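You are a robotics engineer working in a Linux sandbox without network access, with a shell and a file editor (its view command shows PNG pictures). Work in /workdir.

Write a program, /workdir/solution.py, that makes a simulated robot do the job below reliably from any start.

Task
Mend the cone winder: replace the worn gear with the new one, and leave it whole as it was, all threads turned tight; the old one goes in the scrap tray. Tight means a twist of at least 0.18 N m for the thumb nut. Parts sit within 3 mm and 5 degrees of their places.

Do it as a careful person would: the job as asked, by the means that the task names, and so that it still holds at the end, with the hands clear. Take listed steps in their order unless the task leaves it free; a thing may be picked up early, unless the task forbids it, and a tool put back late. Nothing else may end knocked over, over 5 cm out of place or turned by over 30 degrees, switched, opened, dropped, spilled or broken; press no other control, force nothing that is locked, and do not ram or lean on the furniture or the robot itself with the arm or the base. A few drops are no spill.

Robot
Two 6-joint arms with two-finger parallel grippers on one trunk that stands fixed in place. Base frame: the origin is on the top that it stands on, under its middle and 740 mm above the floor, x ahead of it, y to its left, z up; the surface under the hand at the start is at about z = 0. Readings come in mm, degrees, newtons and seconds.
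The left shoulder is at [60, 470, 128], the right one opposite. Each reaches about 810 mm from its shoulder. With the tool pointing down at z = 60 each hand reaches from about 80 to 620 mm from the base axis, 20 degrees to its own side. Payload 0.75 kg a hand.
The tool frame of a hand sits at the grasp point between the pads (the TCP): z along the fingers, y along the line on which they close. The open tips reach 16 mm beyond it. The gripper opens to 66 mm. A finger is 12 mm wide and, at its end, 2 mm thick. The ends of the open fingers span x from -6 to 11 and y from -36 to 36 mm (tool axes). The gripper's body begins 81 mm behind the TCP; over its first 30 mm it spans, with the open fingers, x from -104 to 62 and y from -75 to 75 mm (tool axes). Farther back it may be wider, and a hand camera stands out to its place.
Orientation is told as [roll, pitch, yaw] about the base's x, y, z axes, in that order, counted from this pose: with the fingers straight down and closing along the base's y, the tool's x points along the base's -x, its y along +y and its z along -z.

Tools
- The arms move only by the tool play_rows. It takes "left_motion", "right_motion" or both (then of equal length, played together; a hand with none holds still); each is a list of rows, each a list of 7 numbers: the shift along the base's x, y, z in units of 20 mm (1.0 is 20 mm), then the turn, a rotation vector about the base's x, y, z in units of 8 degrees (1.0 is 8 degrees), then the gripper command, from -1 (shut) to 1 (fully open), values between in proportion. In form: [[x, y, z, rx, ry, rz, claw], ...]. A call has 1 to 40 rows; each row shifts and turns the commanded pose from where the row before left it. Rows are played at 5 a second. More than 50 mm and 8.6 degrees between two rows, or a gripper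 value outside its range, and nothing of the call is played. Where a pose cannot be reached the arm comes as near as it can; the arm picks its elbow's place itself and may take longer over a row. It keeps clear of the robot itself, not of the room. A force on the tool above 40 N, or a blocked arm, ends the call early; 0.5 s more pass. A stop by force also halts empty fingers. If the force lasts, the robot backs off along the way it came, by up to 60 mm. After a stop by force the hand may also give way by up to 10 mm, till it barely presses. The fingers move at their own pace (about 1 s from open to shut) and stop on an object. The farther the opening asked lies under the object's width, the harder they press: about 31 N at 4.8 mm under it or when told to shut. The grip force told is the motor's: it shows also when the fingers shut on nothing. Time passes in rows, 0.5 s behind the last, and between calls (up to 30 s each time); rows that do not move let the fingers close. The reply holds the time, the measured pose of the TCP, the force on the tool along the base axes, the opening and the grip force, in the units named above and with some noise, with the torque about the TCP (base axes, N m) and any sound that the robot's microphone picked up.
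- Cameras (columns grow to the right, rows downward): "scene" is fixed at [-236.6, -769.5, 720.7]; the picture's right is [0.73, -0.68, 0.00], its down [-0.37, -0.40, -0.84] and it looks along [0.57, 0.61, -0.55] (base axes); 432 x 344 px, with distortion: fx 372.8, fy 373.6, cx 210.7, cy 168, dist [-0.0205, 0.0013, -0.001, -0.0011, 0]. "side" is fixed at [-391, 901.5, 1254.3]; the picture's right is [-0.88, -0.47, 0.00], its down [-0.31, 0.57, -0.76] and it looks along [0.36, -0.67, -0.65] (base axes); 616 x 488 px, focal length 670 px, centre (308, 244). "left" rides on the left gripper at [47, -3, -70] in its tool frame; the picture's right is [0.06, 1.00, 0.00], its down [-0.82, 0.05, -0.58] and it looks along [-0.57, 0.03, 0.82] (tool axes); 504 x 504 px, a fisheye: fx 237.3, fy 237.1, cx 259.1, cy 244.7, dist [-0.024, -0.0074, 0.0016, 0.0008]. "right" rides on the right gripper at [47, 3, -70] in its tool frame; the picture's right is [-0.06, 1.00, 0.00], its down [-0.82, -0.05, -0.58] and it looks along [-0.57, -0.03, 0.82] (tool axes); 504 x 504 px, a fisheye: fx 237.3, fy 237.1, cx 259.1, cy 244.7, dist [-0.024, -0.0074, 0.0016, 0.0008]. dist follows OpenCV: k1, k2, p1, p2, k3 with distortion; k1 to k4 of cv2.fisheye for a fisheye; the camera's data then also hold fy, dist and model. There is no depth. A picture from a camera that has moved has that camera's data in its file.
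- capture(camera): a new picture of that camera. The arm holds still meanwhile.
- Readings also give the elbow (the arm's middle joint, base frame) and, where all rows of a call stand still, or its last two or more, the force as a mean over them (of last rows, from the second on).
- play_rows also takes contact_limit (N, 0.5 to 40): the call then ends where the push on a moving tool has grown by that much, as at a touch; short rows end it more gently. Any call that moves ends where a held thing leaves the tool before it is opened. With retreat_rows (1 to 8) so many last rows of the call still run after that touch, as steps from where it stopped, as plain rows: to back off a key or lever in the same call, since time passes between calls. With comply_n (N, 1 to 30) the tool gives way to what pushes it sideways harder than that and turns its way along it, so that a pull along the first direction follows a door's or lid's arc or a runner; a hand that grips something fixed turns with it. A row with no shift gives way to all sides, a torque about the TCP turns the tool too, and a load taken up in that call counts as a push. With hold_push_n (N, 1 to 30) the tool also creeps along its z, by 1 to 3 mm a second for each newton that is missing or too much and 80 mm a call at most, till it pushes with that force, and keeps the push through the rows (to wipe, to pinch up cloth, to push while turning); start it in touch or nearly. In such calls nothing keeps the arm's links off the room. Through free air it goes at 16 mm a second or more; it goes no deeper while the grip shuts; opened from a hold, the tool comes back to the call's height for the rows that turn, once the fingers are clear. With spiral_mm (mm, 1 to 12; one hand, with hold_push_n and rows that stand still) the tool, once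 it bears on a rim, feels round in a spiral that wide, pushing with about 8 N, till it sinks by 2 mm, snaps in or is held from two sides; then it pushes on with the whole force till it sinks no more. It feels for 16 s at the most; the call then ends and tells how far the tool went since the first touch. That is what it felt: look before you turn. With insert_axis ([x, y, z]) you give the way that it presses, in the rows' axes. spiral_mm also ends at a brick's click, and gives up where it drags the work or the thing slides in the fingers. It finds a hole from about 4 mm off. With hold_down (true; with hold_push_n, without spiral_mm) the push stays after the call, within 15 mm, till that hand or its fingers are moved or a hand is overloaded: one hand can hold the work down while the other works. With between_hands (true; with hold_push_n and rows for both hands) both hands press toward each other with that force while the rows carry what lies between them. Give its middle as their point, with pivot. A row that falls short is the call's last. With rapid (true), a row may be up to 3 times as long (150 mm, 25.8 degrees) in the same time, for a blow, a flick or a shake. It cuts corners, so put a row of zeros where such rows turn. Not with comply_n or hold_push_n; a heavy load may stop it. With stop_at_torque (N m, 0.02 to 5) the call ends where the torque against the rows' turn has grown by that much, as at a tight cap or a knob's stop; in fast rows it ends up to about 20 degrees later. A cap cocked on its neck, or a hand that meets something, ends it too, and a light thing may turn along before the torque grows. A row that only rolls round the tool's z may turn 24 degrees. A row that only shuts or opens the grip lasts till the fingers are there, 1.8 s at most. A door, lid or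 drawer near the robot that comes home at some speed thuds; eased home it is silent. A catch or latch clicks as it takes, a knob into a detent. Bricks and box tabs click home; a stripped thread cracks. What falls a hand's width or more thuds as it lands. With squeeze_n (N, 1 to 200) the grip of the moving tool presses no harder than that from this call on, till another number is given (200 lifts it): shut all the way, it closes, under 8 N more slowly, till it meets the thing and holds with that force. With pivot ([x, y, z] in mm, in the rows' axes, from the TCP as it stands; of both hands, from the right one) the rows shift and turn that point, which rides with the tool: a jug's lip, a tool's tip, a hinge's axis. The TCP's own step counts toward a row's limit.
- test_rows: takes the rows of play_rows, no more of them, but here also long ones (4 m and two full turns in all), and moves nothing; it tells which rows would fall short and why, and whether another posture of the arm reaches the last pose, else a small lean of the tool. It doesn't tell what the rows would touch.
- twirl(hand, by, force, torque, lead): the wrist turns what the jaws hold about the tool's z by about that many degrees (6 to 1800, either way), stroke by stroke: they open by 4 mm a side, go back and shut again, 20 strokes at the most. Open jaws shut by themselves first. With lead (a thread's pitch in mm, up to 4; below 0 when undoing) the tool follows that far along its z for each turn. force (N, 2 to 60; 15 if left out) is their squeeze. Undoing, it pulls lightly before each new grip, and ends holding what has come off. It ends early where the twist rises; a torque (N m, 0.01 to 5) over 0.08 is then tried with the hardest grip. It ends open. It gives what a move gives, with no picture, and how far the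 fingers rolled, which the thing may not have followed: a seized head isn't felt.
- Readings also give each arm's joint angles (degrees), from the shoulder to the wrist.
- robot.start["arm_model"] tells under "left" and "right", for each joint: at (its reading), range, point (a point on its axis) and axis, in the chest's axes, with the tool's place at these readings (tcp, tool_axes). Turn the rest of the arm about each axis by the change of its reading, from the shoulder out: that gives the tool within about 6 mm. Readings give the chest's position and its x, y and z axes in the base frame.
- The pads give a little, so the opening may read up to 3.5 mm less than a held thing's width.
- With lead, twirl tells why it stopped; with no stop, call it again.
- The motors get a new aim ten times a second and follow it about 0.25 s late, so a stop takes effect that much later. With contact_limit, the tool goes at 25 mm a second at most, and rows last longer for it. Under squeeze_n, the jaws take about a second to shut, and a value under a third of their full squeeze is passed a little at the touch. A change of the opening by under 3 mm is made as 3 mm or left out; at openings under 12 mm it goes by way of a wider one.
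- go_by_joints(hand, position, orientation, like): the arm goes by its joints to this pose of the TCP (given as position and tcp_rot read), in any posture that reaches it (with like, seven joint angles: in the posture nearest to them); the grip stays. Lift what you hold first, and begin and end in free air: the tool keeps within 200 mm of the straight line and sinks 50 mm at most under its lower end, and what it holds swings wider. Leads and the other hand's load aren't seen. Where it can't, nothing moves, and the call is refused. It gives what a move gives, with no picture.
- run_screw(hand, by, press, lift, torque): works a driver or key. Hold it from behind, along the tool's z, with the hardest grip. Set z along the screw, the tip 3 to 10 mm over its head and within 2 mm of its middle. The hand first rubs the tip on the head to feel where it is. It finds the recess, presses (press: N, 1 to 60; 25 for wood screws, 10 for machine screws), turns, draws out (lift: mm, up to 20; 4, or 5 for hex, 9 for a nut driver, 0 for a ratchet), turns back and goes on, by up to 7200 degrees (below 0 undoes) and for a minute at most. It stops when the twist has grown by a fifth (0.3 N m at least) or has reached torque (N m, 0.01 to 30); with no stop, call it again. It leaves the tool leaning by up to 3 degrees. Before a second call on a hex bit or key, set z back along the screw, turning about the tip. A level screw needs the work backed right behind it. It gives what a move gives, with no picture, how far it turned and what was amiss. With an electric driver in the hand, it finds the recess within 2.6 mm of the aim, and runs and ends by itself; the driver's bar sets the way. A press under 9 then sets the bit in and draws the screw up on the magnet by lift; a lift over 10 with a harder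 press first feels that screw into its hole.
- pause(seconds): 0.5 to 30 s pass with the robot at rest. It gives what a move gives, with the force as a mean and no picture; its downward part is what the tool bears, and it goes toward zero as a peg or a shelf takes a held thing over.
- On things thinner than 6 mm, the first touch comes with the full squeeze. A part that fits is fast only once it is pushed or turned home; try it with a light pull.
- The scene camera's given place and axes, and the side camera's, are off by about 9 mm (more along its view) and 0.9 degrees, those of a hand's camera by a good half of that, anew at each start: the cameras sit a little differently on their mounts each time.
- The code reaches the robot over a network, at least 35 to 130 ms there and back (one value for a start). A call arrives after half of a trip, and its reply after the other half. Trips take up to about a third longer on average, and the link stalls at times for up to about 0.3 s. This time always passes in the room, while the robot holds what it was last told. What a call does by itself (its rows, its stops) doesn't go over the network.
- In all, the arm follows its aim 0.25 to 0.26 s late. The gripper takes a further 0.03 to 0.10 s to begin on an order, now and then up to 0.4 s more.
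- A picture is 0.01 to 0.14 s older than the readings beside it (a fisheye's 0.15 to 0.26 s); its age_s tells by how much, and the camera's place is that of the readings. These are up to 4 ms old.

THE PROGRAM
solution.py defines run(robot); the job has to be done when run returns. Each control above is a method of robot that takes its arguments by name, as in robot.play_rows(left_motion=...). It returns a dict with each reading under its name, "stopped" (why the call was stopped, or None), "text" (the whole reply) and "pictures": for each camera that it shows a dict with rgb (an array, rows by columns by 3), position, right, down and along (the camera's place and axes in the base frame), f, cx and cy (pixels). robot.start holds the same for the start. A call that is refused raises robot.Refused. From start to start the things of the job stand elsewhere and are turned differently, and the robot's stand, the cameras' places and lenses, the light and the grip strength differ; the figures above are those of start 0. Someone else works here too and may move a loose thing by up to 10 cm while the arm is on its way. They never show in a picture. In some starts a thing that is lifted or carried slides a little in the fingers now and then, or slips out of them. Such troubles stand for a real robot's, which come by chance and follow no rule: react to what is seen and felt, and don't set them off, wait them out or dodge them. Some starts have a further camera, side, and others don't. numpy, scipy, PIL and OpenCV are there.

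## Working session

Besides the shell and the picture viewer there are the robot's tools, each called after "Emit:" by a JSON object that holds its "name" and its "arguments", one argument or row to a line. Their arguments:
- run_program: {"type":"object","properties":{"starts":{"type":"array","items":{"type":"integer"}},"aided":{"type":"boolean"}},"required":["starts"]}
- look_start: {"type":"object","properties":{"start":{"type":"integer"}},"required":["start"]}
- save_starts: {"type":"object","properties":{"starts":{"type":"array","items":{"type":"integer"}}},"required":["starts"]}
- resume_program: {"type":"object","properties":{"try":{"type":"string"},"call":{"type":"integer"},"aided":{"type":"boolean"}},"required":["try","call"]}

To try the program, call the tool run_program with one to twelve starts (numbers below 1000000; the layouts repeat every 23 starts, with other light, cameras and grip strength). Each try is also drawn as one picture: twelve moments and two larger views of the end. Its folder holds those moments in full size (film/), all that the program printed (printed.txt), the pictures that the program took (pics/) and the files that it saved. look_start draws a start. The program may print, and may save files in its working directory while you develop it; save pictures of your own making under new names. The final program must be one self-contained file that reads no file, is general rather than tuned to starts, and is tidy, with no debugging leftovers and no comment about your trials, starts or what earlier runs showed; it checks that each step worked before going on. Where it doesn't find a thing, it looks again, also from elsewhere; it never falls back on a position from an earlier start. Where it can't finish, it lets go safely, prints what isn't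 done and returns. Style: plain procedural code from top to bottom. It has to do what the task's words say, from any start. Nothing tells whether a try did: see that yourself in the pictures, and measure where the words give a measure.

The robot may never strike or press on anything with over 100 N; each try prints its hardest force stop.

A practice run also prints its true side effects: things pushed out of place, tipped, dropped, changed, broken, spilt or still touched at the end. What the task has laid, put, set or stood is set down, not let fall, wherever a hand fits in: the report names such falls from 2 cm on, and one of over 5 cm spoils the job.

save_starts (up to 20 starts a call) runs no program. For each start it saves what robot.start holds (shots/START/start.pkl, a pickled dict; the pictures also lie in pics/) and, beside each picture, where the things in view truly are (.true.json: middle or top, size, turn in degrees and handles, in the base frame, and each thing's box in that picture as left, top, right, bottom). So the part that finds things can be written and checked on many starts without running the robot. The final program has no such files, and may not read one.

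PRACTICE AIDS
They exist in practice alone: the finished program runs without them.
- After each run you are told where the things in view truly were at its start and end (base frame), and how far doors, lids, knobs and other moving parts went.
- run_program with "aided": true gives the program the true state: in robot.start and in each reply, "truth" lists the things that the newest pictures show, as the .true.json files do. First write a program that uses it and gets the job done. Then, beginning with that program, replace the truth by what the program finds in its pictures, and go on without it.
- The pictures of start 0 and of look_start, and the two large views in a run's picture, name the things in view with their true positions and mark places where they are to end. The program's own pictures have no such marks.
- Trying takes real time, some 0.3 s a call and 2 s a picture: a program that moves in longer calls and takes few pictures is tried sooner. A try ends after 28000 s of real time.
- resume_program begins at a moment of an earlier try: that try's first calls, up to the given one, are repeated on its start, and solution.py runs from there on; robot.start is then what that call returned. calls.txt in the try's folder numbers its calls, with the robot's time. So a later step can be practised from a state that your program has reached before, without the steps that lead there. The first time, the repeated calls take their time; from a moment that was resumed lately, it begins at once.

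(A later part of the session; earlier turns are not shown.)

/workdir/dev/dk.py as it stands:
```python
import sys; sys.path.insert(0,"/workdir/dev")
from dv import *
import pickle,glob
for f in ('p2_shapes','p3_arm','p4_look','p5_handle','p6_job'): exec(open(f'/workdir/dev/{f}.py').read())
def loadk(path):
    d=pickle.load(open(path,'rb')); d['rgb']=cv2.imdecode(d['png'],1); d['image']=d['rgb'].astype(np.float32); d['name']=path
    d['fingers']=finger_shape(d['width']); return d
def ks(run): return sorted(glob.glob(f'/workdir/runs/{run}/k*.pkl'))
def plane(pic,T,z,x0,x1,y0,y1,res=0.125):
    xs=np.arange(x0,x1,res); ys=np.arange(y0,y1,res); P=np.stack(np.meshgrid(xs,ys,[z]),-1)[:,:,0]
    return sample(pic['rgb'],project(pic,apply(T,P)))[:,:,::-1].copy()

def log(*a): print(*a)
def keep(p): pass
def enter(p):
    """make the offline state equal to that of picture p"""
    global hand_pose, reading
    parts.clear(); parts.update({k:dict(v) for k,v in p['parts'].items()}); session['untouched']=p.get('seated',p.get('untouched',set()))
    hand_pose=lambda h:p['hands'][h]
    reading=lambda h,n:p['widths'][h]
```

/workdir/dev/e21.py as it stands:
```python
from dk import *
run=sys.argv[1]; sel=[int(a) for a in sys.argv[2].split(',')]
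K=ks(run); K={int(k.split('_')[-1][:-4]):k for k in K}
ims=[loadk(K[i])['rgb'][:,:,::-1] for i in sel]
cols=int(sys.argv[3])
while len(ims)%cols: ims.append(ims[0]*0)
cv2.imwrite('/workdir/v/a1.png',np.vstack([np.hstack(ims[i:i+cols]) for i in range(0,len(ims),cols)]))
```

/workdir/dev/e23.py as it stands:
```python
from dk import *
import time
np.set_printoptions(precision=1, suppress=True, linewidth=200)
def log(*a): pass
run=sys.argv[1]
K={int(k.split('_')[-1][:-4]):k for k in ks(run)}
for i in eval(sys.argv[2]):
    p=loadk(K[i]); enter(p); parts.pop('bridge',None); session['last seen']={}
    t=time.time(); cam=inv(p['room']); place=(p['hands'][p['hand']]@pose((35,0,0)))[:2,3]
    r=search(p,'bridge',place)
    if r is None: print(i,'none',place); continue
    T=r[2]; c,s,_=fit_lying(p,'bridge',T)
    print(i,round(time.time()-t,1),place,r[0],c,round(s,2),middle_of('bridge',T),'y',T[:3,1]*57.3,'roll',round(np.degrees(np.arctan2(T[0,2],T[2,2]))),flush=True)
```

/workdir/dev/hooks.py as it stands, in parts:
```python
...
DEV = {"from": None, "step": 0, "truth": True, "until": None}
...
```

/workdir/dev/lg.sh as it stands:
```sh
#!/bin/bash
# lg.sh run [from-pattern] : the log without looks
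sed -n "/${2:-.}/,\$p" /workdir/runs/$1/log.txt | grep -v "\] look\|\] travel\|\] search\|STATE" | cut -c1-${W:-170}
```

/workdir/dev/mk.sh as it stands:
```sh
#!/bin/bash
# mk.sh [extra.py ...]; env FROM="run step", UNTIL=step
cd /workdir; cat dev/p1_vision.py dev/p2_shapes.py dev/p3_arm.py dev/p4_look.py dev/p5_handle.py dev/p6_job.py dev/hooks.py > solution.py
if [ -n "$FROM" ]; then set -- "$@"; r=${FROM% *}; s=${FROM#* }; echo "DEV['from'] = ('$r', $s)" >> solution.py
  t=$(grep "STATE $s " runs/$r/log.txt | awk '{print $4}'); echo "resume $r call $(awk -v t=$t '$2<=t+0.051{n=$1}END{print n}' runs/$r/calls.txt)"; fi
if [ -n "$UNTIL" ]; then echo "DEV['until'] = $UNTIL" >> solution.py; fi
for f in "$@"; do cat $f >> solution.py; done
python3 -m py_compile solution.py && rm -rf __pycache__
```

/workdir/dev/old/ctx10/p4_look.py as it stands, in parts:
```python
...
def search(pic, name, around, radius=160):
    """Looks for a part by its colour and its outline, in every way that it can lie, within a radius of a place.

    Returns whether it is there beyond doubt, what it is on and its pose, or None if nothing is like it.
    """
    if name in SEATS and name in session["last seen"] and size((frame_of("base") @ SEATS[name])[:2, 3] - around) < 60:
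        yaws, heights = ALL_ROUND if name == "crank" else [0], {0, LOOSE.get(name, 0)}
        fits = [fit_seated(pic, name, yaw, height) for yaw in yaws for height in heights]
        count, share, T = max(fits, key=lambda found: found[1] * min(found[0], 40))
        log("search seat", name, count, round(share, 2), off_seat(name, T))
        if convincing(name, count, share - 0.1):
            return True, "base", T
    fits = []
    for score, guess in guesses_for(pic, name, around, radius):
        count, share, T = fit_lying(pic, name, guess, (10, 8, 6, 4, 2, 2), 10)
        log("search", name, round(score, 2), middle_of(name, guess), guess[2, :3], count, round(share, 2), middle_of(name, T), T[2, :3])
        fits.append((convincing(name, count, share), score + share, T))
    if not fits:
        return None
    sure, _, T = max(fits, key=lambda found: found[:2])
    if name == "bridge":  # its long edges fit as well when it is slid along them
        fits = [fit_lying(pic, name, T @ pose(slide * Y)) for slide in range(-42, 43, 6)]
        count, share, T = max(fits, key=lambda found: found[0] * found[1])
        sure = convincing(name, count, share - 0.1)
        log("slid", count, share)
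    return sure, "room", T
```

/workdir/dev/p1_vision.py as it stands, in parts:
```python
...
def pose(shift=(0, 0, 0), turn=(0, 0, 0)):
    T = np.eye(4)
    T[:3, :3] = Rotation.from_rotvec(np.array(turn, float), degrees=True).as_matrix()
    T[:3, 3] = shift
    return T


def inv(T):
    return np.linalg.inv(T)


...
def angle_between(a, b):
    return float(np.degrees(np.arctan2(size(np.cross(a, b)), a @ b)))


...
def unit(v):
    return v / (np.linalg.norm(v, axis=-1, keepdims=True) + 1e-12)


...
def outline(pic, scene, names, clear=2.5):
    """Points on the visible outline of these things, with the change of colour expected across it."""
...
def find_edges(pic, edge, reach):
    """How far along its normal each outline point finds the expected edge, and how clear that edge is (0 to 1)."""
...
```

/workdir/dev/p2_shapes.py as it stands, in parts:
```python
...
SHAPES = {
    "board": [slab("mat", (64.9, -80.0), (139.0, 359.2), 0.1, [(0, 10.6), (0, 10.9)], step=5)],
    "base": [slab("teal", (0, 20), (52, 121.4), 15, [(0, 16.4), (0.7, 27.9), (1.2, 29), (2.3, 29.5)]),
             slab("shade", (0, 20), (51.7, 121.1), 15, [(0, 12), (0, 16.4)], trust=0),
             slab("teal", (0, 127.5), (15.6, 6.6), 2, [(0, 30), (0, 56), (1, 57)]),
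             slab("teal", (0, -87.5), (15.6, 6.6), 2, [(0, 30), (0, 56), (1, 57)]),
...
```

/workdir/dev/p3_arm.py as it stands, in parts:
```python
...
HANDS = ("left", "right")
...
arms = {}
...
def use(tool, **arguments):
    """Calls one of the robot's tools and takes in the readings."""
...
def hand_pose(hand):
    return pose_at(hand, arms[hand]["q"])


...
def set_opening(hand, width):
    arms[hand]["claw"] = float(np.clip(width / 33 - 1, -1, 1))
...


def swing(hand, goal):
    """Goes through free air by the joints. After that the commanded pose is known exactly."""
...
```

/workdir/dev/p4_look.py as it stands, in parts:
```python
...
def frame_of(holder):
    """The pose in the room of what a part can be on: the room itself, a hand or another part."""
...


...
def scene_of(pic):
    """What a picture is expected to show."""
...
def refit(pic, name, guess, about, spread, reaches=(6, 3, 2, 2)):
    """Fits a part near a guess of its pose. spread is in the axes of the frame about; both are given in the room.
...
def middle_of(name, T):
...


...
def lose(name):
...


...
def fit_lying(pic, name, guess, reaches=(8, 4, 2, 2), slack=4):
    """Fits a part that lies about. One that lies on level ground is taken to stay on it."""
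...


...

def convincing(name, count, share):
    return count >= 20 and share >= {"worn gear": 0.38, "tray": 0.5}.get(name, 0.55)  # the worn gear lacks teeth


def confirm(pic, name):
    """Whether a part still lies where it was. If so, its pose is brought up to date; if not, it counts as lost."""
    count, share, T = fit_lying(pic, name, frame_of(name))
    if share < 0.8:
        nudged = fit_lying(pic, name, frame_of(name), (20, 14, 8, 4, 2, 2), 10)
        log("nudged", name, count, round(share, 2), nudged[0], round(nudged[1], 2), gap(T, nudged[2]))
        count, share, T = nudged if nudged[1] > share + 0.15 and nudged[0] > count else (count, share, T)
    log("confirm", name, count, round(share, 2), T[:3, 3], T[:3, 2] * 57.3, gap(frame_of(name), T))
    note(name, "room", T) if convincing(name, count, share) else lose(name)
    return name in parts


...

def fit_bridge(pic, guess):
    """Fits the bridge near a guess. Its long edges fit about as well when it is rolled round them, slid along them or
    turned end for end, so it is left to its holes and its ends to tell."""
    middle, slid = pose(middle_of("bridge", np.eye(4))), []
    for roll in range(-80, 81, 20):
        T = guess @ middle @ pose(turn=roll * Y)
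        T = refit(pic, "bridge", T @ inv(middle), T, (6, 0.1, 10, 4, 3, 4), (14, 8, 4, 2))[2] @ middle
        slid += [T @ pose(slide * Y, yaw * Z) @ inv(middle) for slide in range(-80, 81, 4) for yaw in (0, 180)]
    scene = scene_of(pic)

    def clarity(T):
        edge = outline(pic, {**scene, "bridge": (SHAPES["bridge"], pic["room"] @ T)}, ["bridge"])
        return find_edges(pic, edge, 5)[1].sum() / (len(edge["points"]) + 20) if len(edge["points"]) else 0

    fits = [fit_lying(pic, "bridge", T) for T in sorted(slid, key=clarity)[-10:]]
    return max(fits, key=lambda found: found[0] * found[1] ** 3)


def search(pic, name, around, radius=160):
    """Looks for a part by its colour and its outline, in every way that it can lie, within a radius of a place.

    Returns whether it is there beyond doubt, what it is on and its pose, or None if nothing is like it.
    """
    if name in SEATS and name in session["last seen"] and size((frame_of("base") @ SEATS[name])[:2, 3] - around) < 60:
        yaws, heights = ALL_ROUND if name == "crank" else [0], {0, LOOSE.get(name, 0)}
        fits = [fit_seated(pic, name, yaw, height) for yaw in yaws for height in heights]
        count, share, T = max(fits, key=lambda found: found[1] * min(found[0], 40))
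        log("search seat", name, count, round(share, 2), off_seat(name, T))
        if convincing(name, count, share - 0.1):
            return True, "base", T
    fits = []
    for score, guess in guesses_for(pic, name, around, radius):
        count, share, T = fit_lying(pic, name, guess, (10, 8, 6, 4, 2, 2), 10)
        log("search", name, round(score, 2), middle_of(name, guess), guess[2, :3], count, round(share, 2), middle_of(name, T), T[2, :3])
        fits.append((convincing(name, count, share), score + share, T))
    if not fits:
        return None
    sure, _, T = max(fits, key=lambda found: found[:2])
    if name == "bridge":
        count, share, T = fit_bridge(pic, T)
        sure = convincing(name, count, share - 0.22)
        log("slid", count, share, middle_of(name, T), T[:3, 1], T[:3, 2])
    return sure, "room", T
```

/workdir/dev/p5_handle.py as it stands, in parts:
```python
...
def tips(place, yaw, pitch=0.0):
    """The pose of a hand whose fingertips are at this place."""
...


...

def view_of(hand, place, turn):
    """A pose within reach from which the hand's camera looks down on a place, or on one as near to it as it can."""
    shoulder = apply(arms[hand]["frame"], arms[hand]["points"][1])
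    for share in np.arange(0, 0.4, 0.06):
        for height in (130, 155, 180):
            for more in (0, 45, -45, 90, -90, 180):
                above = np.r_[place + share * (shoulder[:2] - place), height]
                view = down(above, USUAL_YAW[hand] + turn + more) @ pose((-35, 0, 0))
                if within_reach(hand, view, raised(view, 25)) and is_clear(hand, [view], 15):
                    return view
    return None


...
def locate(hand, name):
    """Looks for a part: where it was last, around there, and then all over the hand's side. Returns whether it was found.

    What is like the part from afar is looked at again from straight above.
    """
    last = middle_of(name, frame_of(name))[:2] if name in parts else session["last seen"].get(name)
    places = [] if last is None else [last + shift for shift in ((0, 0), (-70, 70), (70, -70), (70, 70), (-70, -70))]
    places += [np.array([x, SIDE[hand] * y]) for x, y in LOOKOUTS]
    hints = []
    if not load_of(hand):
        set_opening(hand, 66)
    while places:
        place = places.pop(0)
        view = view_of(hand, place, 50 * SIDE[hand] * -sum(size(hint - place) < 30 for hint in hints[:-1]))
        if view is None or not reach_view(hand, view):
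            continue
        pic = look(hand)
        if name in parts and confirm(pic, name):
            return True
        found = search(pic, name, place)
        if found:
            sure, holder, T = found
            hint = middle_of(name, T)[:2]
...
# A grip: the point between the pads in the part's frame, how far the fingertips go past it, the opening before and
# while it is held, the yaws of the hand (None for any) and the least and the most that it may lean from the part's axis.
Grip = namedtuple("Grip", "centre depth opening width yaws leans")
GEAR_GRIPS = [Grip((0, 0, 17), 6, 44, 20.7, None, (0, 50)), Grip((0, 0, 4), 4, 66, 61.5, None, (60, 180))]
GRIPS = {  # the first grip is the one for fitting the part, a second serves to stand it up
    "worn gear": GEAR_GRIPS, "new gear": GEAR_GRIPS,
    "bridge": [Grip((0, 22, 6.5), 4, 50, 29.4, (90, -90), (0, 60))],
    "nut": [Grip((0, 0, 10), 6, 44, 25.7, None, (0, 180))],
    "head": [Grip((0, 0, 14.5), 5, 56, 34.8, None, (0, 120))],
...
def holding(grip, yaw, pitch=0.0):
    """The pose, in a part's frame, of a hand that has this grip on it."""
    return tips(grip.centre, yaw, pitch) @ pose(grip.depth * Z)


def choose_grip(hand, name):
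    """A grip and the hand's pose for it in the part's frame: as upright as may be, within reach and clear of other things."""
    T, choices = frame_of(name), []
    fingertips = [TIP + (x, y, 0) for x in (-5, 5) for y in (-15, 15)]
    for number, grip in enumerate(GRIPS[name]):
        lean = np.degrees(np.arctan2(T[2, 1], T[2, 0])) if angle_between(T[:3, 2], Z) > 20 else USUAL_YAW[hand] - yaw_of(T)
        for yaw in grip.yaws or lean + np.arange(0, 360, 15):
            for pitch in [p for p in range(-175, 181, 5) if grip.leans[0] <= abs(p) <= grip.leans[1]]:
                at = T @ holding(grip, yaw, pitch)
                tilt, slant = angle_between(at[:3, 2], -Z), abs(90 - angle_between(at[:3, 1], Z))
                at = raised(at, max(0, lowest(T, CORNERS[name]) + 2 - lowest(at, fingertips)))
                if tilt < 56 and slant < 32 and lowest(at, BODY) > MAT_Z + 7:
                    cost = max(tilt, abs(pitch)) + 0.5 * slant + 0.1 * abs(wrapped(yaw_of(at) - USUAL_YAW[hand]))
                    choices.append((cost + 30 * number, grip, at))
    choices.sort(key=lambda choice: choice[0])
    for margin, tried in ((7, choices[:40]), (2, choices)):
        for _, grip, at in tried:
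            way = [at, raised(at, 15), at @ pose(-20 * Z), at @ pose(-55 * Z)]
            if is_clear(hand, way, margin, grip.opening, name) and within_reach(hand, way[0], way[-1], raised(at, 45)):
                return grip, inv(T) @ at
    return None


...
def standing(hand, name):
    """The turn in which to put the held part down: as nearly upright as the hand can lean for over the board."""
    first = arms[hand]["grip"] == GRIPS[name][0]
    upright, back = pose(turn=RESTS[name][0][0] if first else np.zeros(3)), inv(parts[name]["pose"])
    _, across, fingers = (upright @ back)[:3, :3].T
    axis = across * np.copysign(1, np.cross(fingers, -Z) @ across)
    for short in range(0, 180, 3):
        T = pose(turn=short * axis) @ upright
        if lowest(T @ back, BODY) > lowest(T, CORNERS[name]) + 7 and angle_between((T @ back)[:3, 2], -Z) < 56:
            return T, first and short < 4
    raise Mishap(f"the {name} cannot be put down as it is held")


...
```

```bash
cd /workdir && python3 - <<'E'
p='dev/p4_look.py'; s=open(p).read()
old=s[s.index('def fit_bridge('):s.index('def search(')]
new='''def fit_bridge(pic, guess):
    """Fits the bridge near a guess. Its long edges fit about as well when it is rolled round them, slid along them or
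    turned end for end, so it is left to its holes and its ends to tell. Its two faces look alike: the top is taken to
    be the one that faces up, or else away from the winder."""
    middle, scene, fits = pose(middle_of("bridge", np.eye(4))), scene_of(pic), []

    def clarity(T):
        edge = outline(pic, {**scene, "bridge": (SHAPES["bridge"], pic["room"] @ T)}, ["bridge"])
        return find_edges(pic, edge, 5)[1].sum() / (len(edge["points"]) + 20) if len(edge["points"]) else 0

    for roll in (0, 40, -40, 20, -20, 60, -60, 80, -80):
        if all(share < 0.94 for _, share, _ in fits):
            T = guess @ middle @ pose(turn=roll * Y)
            T = refit(pic, "bridge", T @ inv(middle), T, (6, 0.1, 10, 6, 3, 6), (14, 8, 4, 2))[2] @ middle
            slid = [T @ pose(slide * Y, yaw * Z) @ inv(middle) for slide in range(-72, 73, 4) for yaw in (0, 180)]
            fits += [fit_lying(pic, "bridge", fit_lying(pic, "bridge", T)[2]) for T in sorted(slid, key=clarity)[-2:]]
    count, share, T = max(fits, key=lambda found: found[0] * found[1] ** 3)
    _, _, top, place = (inv(frame_of("base")) @ T @ middle)[:3].T
    upside_down = top[2] + 0.5 * top[0] * np.sign(place[0]) < 0
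    return count, share, T @ middle @ pose(turn=180 * upside_down * Y) @ inv(middle)


'''
s=s.replace(old,new); open(p,'w').write(s)

p='dev/p5_handle.py'; s=open(p).read()
def rep(old,new):
    global s
    assert s.count(old)==1, old
    s=s.replace(old,new)
rep('''def view_of(hand, place, turn):''','''def view_of(hand, place, turn, heights):''')
rep('''        for height in (130, 155, 180):
''','''        for height in heights:
''')
rep('''    hints = []
    if not load_of''','''    hints, heights = [], (190, 160, 130) if name == "bridge" else (130, 155, 180)
    if not load_of''')
rep('''for hint in hints[:-1]))
''','''for hint in hints[:-1]), heights)
''')
rep('''# while it is held, the yaws of the hand (None for any) and the least and the most that it may lean from the part's axis.
Grip = namedtuple("Grip", "centre depth opening width yaws leans")
''','''# while it is held, the yaws of the hand (None for any), the least and the most that it may lean from the part's axis,
# and by how much all that is rolled round the part's y.
Grip = namedtuple("Grip", "centre depth opening width yaws leans rolled", defaults=[0])
''')
rep('''    "bridge": [Grip((0, 22, 6.5), 4, 50, 29.4, (90, -90), (0, 60))],
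''','''    "bridge": [Grip((0, 22, 6.5), 4, 50, 29.4, (90, -90), (0, 60)),
               *[Grip((10 * side, 22, 5), 5, 26, 9.4, (90, -90), (0, 60), 90 * side) for side in (1, -1)]],
''')
rep('''a second serves to stand it up''','''the others serve to stand it up''')
rep('''    return tips(grip.centre, yaw, pitch) @ pose(grip.depth * Z)''','''    return pose(grip.centre, grip.rolled * Y) @ tips((0, 0, 0), yaw, pitch) @ pose(grip.depth * Z)''')
rep('''tilt < 56 and slant < 32 and''','''tilt < 56 and slant < (50 if name == "bridge" else 32) and''')
rep('''cost + 30 * number,''','''cost + 30 * bool(number),''')
rep('''    axis = across * np.copysign(1, np.cross(fingers, -Z) @ across)
''','''    axis, most = across * np.copysign(1, np.cross(fingers, -Z) @ across), 56
    if arms[hand]["grip"].rolled:
        axis, most = unit(np.cross(fingers, -Z)), 44
''')
rep('''angle_between((T @ back)[:3, 2], -Z) < 56:''','''angle_between((T @ back)[:3, 2], -Z) < most:''')
open(p,'w').write(s)
E
sed -i 's/^from dk import \*/exec(open("\/workdir\/dev\/dk.py").read())/' dev/e23.py
FROM="053_start602 6" UNTIL=7 dev/mk.sh
```

```text
resume 053_start602 call 212
```

Emit:
{"name": "resume_program", "arguments": {
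  "try": "053_start602",
  "call": 212
}}

```text
start 602: the program ran to its end; ended at 511 s after 42 calls; force stops 0; side effects: winder bridge is still touched; picture: runs/054_start602/film.png
truly, at the start (base frame, mm): drive gear middle [255.0, 82.0, 58.0], turned -90.0 degrees; spindle gear middle [255.0, -40.0, 58.0], turned -90.0 degrees; new gear middle [186.0, -207.0, 23.0], turned 177.0 degrees; bridge plate middle [255.0, 30.0, 62.0], turned -90.0 degrees; thumb nut middle [255.0, 10.0, 75.0], turned -90.0 degrees; winding head middle [255.0, -40.0, 104.0], turned -90.0 degrees; winder crank middle [255.0, 99.0, 96.0], turned -90.0 degrees; worn gear middle [255.0, 10.0, 44.0], turned -84.0 degrees; scrap tray top [270.0, -340.0, 15.0], turned -90.0 degrees; cone winder base middle [255.0, 30.0, 44.0], turned -90.0 degrees; cone winder project board middle [320.0, -70.0, 6.0], turned -90.0 degrees; scrap tray middle [270.0, -340.0, 22.0], turned -90.0 degrees; paper tape roll middle [650.0, 220.0, 8.0], turned -90.0 degrees; blue t-shirt middle [422.0, 421.0, 34.0], its own corners (two of the hem, then the upper outer ends) [[422.0, 352.0, 2.0], [422.0, 409.0, 1.0], [516.0, 450.0, 1.0], [340.0, 362.0, 5.0]], the middle of its top edge [427.0, 512.0, 2.0], 21% lying open; cone winder leaflet middle [586.0, -409.0, 133.0], turned -89.0 degrees
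truly, at the end (base frame, mm): drive gear middle [254.0, 84.0, 58.0], turned -92.0 degrees; spindle gear middle [251.0, -38.0, 58.0], turned -92.0 degrees; new gear middle [186.0, -207.0, 23.0], turned 177.0 degrees; bridge plate middle [399.0, 131.0, 16.0], turned -90.0 degrees; thumb nut middle [340.0, 221.0, 19.0], turned -136.0 degrees; winding head middle [355.0, -154.0, 46.0], turned -92.0 degrees; winder crank middle [250.0, 220.0, 33.0], turned -1.0 degrees; worn gear middle [252.0, 12.0, 44.0], turned -86.0 degrees; scrap tray top [270.0, -340.0, 15.0], turned -90.0 degrees; cone winder base middle [253.0, 32.0, 44.0], turned -91.0 degrees; scrap tray middle [270.0, -340.0, 22.0], turned -90.0 degrees; cone winder project board middle [320.0, -70.0, 6.0], turned -90.0 degrees; paper tape roll middle [650.0, 220.0, 8.0], turned -90.0 degrees; blue t-shirt middle [422.0, 421.0, 34.0], its own corners (two of the hem, then the upper outer ends) [[422.0, 352.0, 2.0], [422.0, 409.0, 1.0], [516.0, 450.0, 1.0], [340.0, 362.0, 5.0]], the middle of its top edge [427.0, 512.0, 2.0], 21% lying open; ribbon reel middle [640.0, 315.0, 11.0], turned -20.0 degrees; yarn cake middle [630.0, 430.0, 30.0], turned -70.0 degrees
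[446] Mishap: the left arm was stopped on its way (stopped in row 5 (left hand): the held thing left the tool; the commanded pose is now the measured one)
[511] The cone winder is mended, and the worn gear is in the scrap tray.
```

```bash
cd /workdir && W=170 dev/lg.sh 054_start602 "STEP 7"; awk '$2>865 && $2<892' runs/053_start602/calls.txt | cut -c1-120
```

```text
[419] STEP 7 take_bridge_off left
[437] trim 1 [0.66 0.28 0.66] [-0.52  0.42  0.67 -0.02]
[438] shut bridge left [-2.11 26.47 74.84] [-0.02 -0.06 88.86] F [-0.8, -0.6, -0.3] M [-0.03, 0.06, 0.01] w 29.4 33.0 None []
[443] grip bridge 249 0.94 [ 0.35  0.26 -0.38 -0.01  0.21 -0.07] 0
[446] Mishap: the left arm was stopped on its way (stopped in row 5 (left hand): the held thing left the tool; the commanded pose is now the measured one)
[462] slid 173 0.8160377358490566 [-6.14 22.35 79.1 ] [0.02 1.   0.01] [ 0.15 -0.01  0.99]
[488] nudged bridge 159 0.56 157 0.62 [-0.04  0.2  -0.38  0.84 -0.16 -0.06]
[488] confirm bridge 159 0.56 [-4.11  4.7  74.97] [10.97 -3.71 56.12] [ 3.13  2.29  0.87  3.13  2.46 -0.15]
[492] nudged bridge 227 0.8 228 0.8 [-0.03  0.06 -0.05  0.    0.12  0.  ]
[492] confirm bridge 227 0.8 [-4.21  5.13 81.31] [10.74 -1.01 56.27] [-0.1   0.43  6.34 -2.73 -0.23  0.13]
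[495] confirm bridge 260 0.94 [-2.53  4.47 83.93] [ 3.97 -0.34 57.16] [ 1.68 -0.66  2.62 -0.67 -6.83  0.07]
[500] trim 2 [0.23 0.37 0.03] [-0.3  -0.24  0.29  0.46]
[501] shut bridge left [ -0.86  31.32 101.85] [-0.61  6.57 88.62] F [-0.8, 2.5, 1.1] M [-0.08, -0.05, 0.02] w 29.5 33.0 None []
[503] grip bridge 239 0.9 [ 0.28  0.36 -0.35  0.1   0.25 -0.07] 5
[508] grip bridge 272 0.99 [-0.06  0.02  0.01  0.12  0.04 -0.01] 5
[510] down bridge left [144.8  127.35  29.15] [-3.38  3.65 89.53] F [-1.2, 1.5, 6.3] M [0.16, 0.22, 0.13] w 29.5 33.6 None []
[511] The cone winder is mended, and the worn gear is in the scrap tray.
304 866.0 s play_rows
305 867.8 s play_rows
306 869.3 s play_rows
307 870.9 s play_rows
308 872.2 s play_rows
309 873.4 s play_rows
310 874.1 s play_rows
311 874.9 s play_rows
312 875.8 s play_rows
313 876.6 s play_rows
314 878.4 s play_rows
315 884.4 s play_rows
316 885.4 s play_rows
317 890.5 s play_rows
318 890.9 s capture
```

```bash
cd /workdir && grep "search bridge" runs/054_start602/log.txt | cut -c1-140 | head -14; cd dev; ls ../runs/054_start602/*.pkl | head -20 | tr '\n' ' '; python3 e21.py 054_start602 3,4,5 3
```

```text
[462] search bridge 0.76 [-8.87 70.26 86.62] [ 0.31 -0.01  0.95] 40 0.17 [-12.44  72.65  86.5 ] [ 0.33 -0.02  0.95]
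[462] search bridge 0.76 [-8.87 70.26 86.77] [ 0.3  -0.06  0.95] 42 0.17 [-9.2  75.17 86.47] [ 0.32 -0.07  0.95]
[462] search bridge 0.76 [-5.43 70.81 88.66] [0.11 0.04 0.99] 121 0.42 [-4.09 72.82 85.88] [0.14 0.07 0.99]
[462] search bridge 0.76 [-5.43 70.81 88.37] [ 0.2  -0.07  0.98] 107 0.38 [-3.   72.79 87.11] [ 0.26 -0.07  0.96]
[462] search bridge 0.72 [-5.39 72.76 97.02] [-0.92  0.08  0.38] 19 0.08 [-5.48 71.96 96.95] [-0.93  0.08  0.36]
[462] search bridge 0.72 [-5.39 72.76 98.02] [-0.96 -0.    0.26] 19 0.08 [-5.   70.4  98.09] [-0.97 -0.    0.26]
[462] search bridge 0.71 [-8.08 37.52 85.21] [-0.29 -0.11  0.95] 133 0.51 [-4.47 41.61 85.29] [-0.3  -0.03  0.95]
[462] search bridge 0.71 [-8.08 37.52 84.53] [-0.28 -0.16  0.95] 132 0.51 [-4.67 40.99 84.65] [-0.29 -0.04  0.96]
[462] search bridge 0.71 [-0.   70.22 97.64] [-0.95  0.31 -0.01] 31 0.13 [-3.55 67.58 97.67] [-0.95  0.3  -0.04]
[462] search bridge 0.71 [-0.   70.22 97.27] [-0.93  0.36 -0.  ] 24 0.1 [-3.93 67.12 97.35] [-0.93  0.36 -0.03]
[462] search bridge 0.71 [-6.93 67.61 96.04] [-0.93  0.03  0.36] 28 0.11 [-5.47 68.12 96.04] [-0.93  0.03  0.36]
[462] search bridge 0.71 [-6.93 67.61 96.76] [-0.93 -0.08  0.35] 125 0.45 [ 0.9  67.64 97.32] [-0.9  -0.02  0.43]
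[462] search bridge 0.69 [-6.69 65.81 96.01] [-0.93  0.05  0.36] 127 0.46 [ 0.76 68.46 96.92] [-0.9   0.01  0.44]
[462] search bridge 0.69 [-6.69 65.81 98.78] [-0.99  0.    0.1 ] 63 0.23 [-1.88 68.66 98.5 ] [-0.99  0.    0.1 ]
../runs/054_start602/k0431.4_0.pkl ../runs/054_start602/k0433.5_1.pkl ../runs/054_start602/k0443.2_2.pkl ../runs/054_start602/k0462.1_3.pkl ../runs/054_start602/k0488.1_4.pkl ../runs/054_start602/k0492.5_5.pkl ../runs/054_start602/k0494.8_6.pkl ../runs/054_start602/k0503.0_7.pkl ../runs/054_start602/k0507.5_8.pkl ../runs/054_start602/state_7.pkl ../runs/054_start602/trace.pkl 
```

View /workdir/v/a1.png

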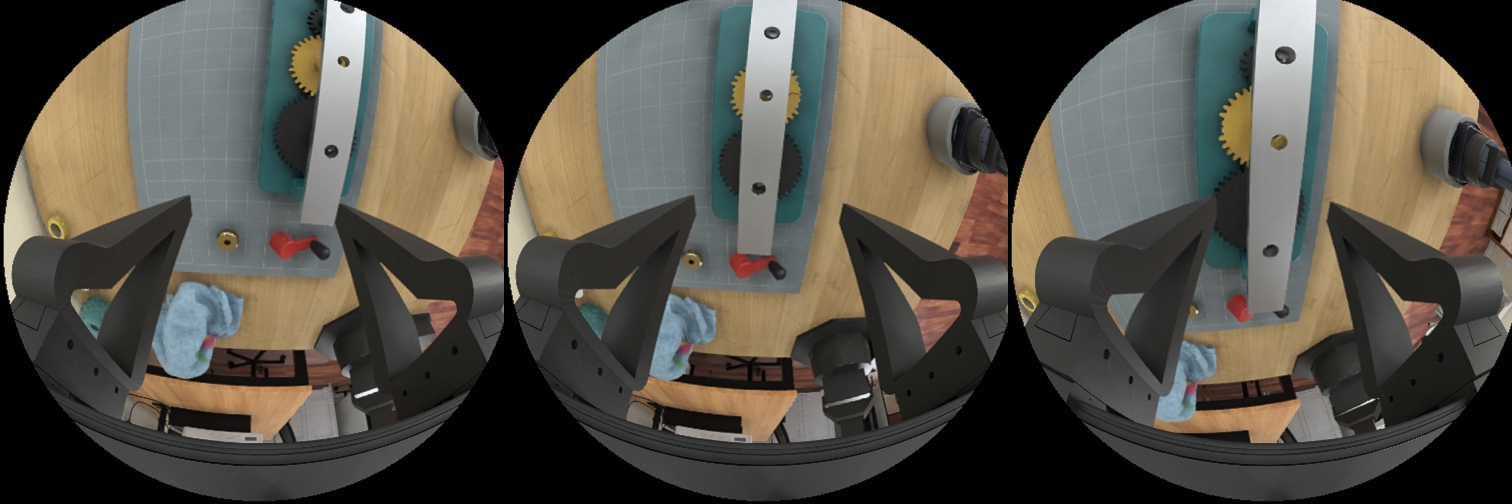

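```bash
cd /workdir && python3 - <<'E'
p='dev/p4_look.py'; s=open(p).read()
def rep(old,new):
    global s
    assert s.count(old)==1, old
    s=s.replace(old,new)
fb=s[s.index('def fit_bridge('):s.index('def search(')]
s=s.replace(fb,'')
fb='''def fit_bridge(pic, guess):
    """Fits the bridge near a guess. Its long edges fit about as well when it is rolled round them, slid along them or
    turned end for end, so it is left to its holes and its ends to tell. Its two faces look alike: the top is taken to
    be the one that faces up, or else away from the winder."""
    middle, scene, fits = pose(middle_of("bridge", np.eye(4))), scene_of(pic), []

    def clarity(T):
        edge = outline(pic, {**scene, "bridge": (SHAPES["bridge"], pic["room"] @ T)}, ["bridge"])
        return find_edges(pic, edge, 6)[1].sum() / (len(edge["points"]) + 20) if len(edge["points"]) else 0

    def loosely(T):
        return refit(pic, "bridge", T, T @ middle, (15, 8, 15, 8, 10, 6), (12, 8, 6, 4, 3, 2, 2))

    for roll in (0, 40, -40, 20, -20, 60, -60, 80, -80):
        if all(share < 0.94 for _, share, _ in fits):
            T = guess @ middle @ pose(turn=roll * Y)
            T = refit(pic, "bridge", T @ inv(middle), T, (8, 0.1, 8, 6, 3, 6), (14, 8, 4, 2))[2] @ middle
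            slid = [T @ pose(slide * Y, yaw * Z) @ inv(middle) for slide in range(-72, 73, 6) for yaw in (0, 180)]
            fits += [loosely(loosely(T)[2]) for T in sorted(slid, key=clarity)[-2:]]
    count, share, T = max(fits, key=lambda found: found[0] * found[1] ** 3)
    _, _, top, place = (inv(frame_of("base")) @ T @ middle)[:3].T
    upside_down = top[2] + 0.5 * top[0] * np.sign(place[0]) < 0
    return count, share, T @ middle @ pose(turn=180 * upside_down * Y) @ inv(middle)


'''
rep('def convincing(',fb+'def convincing(')
rep('''{"worn gear": 0.38, "tray": 0.5}.get(name, 0.55)  # the worn gear lacks teeth''','''{"worn gear": 0.38, "tray": 0.5, "bridge": 0.7}.get(name, 0.55)''')
rep('''    if share < 0.8:
        nudged = fit_lying(pic, name, frame_of(name), (20, 14, 8, 4, 2, 2), 10)
''','''    if share < 0.85:
        nudged = fit_bridge(pic, T) if name == "bridge" else fit_lying(pic, name, frame_of(name), (20, 14, 8, 4, 2, 2), 10)
''')
rep('''nudged[1] > share + 0.15 and nudged[0] > count''','''nudged[1] > share + 0.12 and nudged[0] > count''')
rep('''convincing(name, count, share - 0.22)''','''convincing(name, count, share)''')
open(p,'w').write(s)
E
cd dev; (timeout 500 python3 e23.py 053_start602 "[32,33,34,35,52,53,54,56,57,58]" > /tmp/a.txt & (python3 e23.py 054_start602 "[3,4,5,6]"; timeout 400 python3 e23.py 053_start602 "range(59,68)") > /tmp/b.txt & wait); cat /tmp/a.txt /tmp/b.txt
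```

```text
32 31.6 [ 1.6 27.4] True 222 0.98 [ 0.8 21.1 84.4] y [ 1.2 57.3  0.2] roll 35
33 37.8 [-0.5 21.2] True 226 0.98 [ 1.  21.2 84.1] y [ 1.1 57.3  0.2] roll 35
34 35.1 [ 0.9 51.4] True 195 0.97 [ 1.1 21.  84.1] y [ 1.1 57.3  0.1] roll 35
35 30.8 [ 0.8 64.9] True 202 1.0 [ 1.  21.2 84. ] y [ 1.  57.3  0.1] roll 36
52 28.7 [ 0.9 23.7] True 257 0.98 [ 1.1 21.3 83.9] y [ 1.2 57.3 -0.1] roll 35
53 34.5 [ 1.2 16. ] True 242 0.98 [ 1.1 21.5 84.4] y [ 1.1 57.3  0. ] roll 36
54 31.2 [-0.2 10.6] True 258 0.98 [ 1.1 21.3 84. ] y [ 1.1 57.3  0.1] roll 36
56 32.8 [70.   3.7] True 135 0.95 [ 2.6 21.2 85.7] y [ 2.  57.2  1.7] roll 28
57 28.9 [ 2.3 53. ] True 287 0.98 [ 1.3 21.6 84.6] y [ 1.1 57.3  0.1] roll 35
58 34.7 [ 2.5 53.9] True 270 0.97 [ 1.1 21.3 84.3] y [ 1.1 57.3  0.1] roll 36
3 39.5 [49.8 58.1] True 176 0.8 [-5.4 25.9 82.5] y [ 1.1 57.3  0.7] roll 21
4 25.9 [-5.6 22.5] True 268 0.99 [-1.9 24.4 89.7] y [ 0.9 57.3 -0.1] roll 0
5 29.8 [10.6 -3.6] True 268 0.92 [-1.7 24.3 89. ] y [ 1.  57.3  0.2] roll 2
6 43.3 [ 4.6 -0.7] True 264 0.96 [-2.  24.4 88.7] y [ 1.1 57.3  0.5] roll 5
59 31.6 [ 2.1 21.8] True 155 0.97 [ 8.6 19.6 71.8] y [ -1.4 -57.3  -0.3] roll 87
60 36.5 [21.2 15. ] True 150 0.96 [ 4.5 23.2 68.5] y [ 1.5 57.3  0.8] roll 102
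61 38.5 [-0.  43.2] True 127 0.98 [ 9.  21.  71.4] y [ -1.4 -57.3   0.5] roll 87
62 47.7 [19.8 13.8] True 77 0.73 [ 7.3  7.7 66.4] y [ -2.7 -53.9 -19.3] roll 90
63 32.7 [21.1 54.1] True 117 0.97 [ 7.  19.1 72.1] y [ 1.3 57.3  0.3] roll 95
64 14.1 [21.2 77.3] True 127 1.0 [ 7.1 19.9 71.4] y [ 1.3 57.3  0.3] roll 95
65 13.9 [10.2 83.5] True 132 0.99 [ 8.2 19.8 72.4] y [ -1.3 -57.3   0.2] roll 90
66 15.5 [18.8 14.2] True 202 0.99 [ 8.  19.7 72. ] y [ -1.4 -57.3  -0.1] roll 91
67 20.2 [ -2.4 -35.2] True 163 0.96 [ 7.7  6.2 74.8] y [ 1.3 57.2  3.3] roll 89
```

```bash
cd /workdir && python3 - <<'E'
p='dev/p4_look.py'; s=open(p).read()
old='''        sure = convincing(name, count, share)
'''
assert s.count(old)==1
s=s.replace(old,'''        sure = convincing(name, count, share - 0.1)
'''); open(p,'w').write(s)
E
cat > dev/lost.py <<'E'
_load_state = load_state
def load_state(robot, path):
    _load_state(robot, path)
    use("pause", seconds=0.5); use("pause", seconds=0.5)
    for h in HANDS:
        swing(h, hand_pose(h)); set_opening(h, 66)
    lose(DEV.get("lost", "bridge"))
E
awk '$2>440 && $2<466' runs/053_start602/calls.txt | cut -c1-120; FROM="053_start602 6" UNTIL=7 dev/mk.sh dev/lost.py
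```

```text
223 440.9 s play_rows
224 443.1 s play_rows
225 443.6 s capture
226 446.3 s play_rows
227 447.1 s play_rows
228 447.8 s play_rows
229 449.2 s play_rows
230 450.5 s play_rows
231 452.3 s play_rows
232 456.7 s play_rows
233 457.5 s go_by_joints
234 458.4 s play_rows
235 463.1 s play_rows
236 463.5 s capture
resume 053_start602 call 212
```

Emit:
{"name": "resume_program", "arguments": {
  "try": "053_start602",
  "call": 315
}}

```text
start 602: the program ran to its end; ended at 941 s after 27 calls; force stops 0; side effects: winder bridge is still touched; picture: runs/055_start602/film.png
truly, at the start (base frame, mm): drive gear middle [255.0, 82.0, 58.0], turned -90.0 degrees; spindle gear middle [255.0, -40.0, 58.0], turned -90.0 degrees; new gear middle [186.0, -207.0, 23.0], turned 177.0 degrees; bridge plate middle [255.0, 30.0, 62.0], turned -90.0 degrees; thumb nut middle [255.0, 10.0, 75.0], turned -90.0 degrees; winding head middle [255.0, -40.0, 104.0], turned -90.0 degrees; winder crank middle [255.0, 99.0, 96.0], turned -90.0 degrees; worn gear middle [255.0, 10.0, 44.0], turned -84.0 degrees; scrap tray top [270.0, -340.0, 15.0], turned -90.0 degrees; cone winder base middle [255.0, 30.0, 44.0], turned -90.0 degrees; cone winder project board middle [320.0, -70.0, 6.0], turned -90.0 degrees; scrap tray middle [270.0, -340.0, 22.0], turned -90.0 degrees; paper tape roll middle [650.0, 220.0, 8.0], turned -90.0 degrees; blue t-shirt middle [422.0, 421.0, 34.0], its own corners (two of the hem, then the upper outer ends) [[422.0, 352.0, 2.0], [422.0, 409.0, 1.0], [516.0, 450.0, 1.0], [340.0, 362.0, 5.0]], the middle of its top edge [427.0, 512.0, 2.0], 21% lying open; cone winder leaflet middle [586.0, -409.0, 133.0], turned -89.0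 degrees
truly, at the end (base frame, mm): drive gear middle [254.0, 84.0, 58.0], turned -92.0 degrees; spindle gear middle [251.0, -38.0, 58.0], turned -92.0 degrees; new gear middle [186.0, -207.0, 23.0], turned 177.0 degrees; bridge plate middle [400.0, 131.0, 16.0], turned -90.0 degrees; thumb nut middle [340.0, 221.0, 19.0], turned -136.0 degrees; winding head middle [355.0, -154.0, 46.0], turned -92.0 degrees; winder crank middle [250.0, 220.0, 33.0], turned -1.0 degrees; worn gear middle [252.0, 12.0, 44.0], turned -86.0 degrees; scrap tray top [270.0, -340.0, 15.0], turned -90.0 degrees; cone winder base middle [253.0, 32.0, 44.0], turned -91.0 degrees; scrap tray middle [270.0, -340.0, 22.0], turned -90.0 degrees; cone winder project board middle [320.0, -70.0, 6.0], turned -90.0 degrees; paper tape roll middle [650.0, 220.0, 8.0], turned -90.0 degrees; blue t-shirt middle [422.0, 421.0, 34.0], its own corners (two of the hem, then the upper outer ends) [[422.0, 352.0, 2.0], [422.0, 409.0, 1.0], [516.0, 450.0, 1.0], [340.0, 362.0, 5.0]], the middle of its top edge [427.0, 512.0, 2.0], 21% lying open; ribbon reel middle [640.0, 315.0, 11.0], turned -20.0 degrees; yarn cake middle [630.0, 430.0, 30.0], turned -70.0 degrees
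[941] The cone winder is mended, and the worn gear is in the scrap tray.
```

```bash
cd /workdir && ls dev && wc -l dev/p*.py && W=170 dev/lg.sh 055_start602 | head -80
```

```text
b5.py
b6.py
b7.py
ba.py
crop.py
dk.py
drop.py
dv.py
e1.py
e10.py
e11.py
e12.py
e13.py
e14.py
e15.py
e16.py
e17.py
e18.py
e19.py
e2.py
e20.py
e21.py
e22.py
e23.py
e3.py
e4.py
e5.py
e6.py
e7.py
e8.py
e9.py
final.py
fitfing.py
fitworld.py
geo.py
held.py
hooks.py
kin.py
lg.sh
lib0.py
lost.py
m3.py
mk.sh
mont.py
mounts.pkl
old
p1_vision.py
p2_shapes.py
p3_arm.py
p4_look.py
p5_handle.py
p6_job.py
sag.py
showk.py
stiff.py
tq.py
tr.py
world.pkl
x_common.py
  321 dev/p1_vision.py
  107 dev/p2_shapes.py
  311 dev/p3_arm.py
  468 dev/p4_look.py
  440 dev/p5_handle.py
  318 dev/p6_job.py
 1965 total
[891] STEP 7 take_bridge_off left
[897] slid 89 0.6095890410958904 [147.98 104.41   9.6 ] [-0.02 -1.    0.03] [-0.01  0.03  1.  ]
[912] slid 316 1.0 [143.94 121.76  15.94] [-0.  1. -0.] [-0.01  0.    1.  ]
[925] confirm bridge 288 0.98 [144.01 101.75  11.21] [-0.54  0.2  57.3 ] [-0.02  0.01  0.08  0.03  0.    0.03]
[927] confirm bridge 281 1.0 [144.05 101.52  11.37] [-0.54  0.15 57.3 ] [ 0.04 -0.23  0.16  0.05  0.01 -0.02]
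[932] trim 2 [0.89 0.29 0.06] [ 0.09  0.33 -0.94 -0.19]
[934] shut bridge left [143.59 127.02  30.72] [-0.79 -0.18 90.33] F [-2.6, 0.9, -1.0] M [-0.09, -0.08, 0.0] w 29.4 33.3 None []
[935] grip bridge 263 1.0 [ 0.52  0.24 -0.11 -0.05  0.15 -0.15] 0
[937] grip bridge 273 1.0 [ 0.02  0.02  0.05 -0.08 -0.08  0.01] 0
[940] down bridge left [144.71 126.25  30.76] [-0.24  0.05 90.15] F [-0.3, -0.4, 8.7] M [0.17, -0.01, 0.0] w 29.4 33.2 None []
[941] The cone winder is mended, and the worn gear is in the scrap tray.
```

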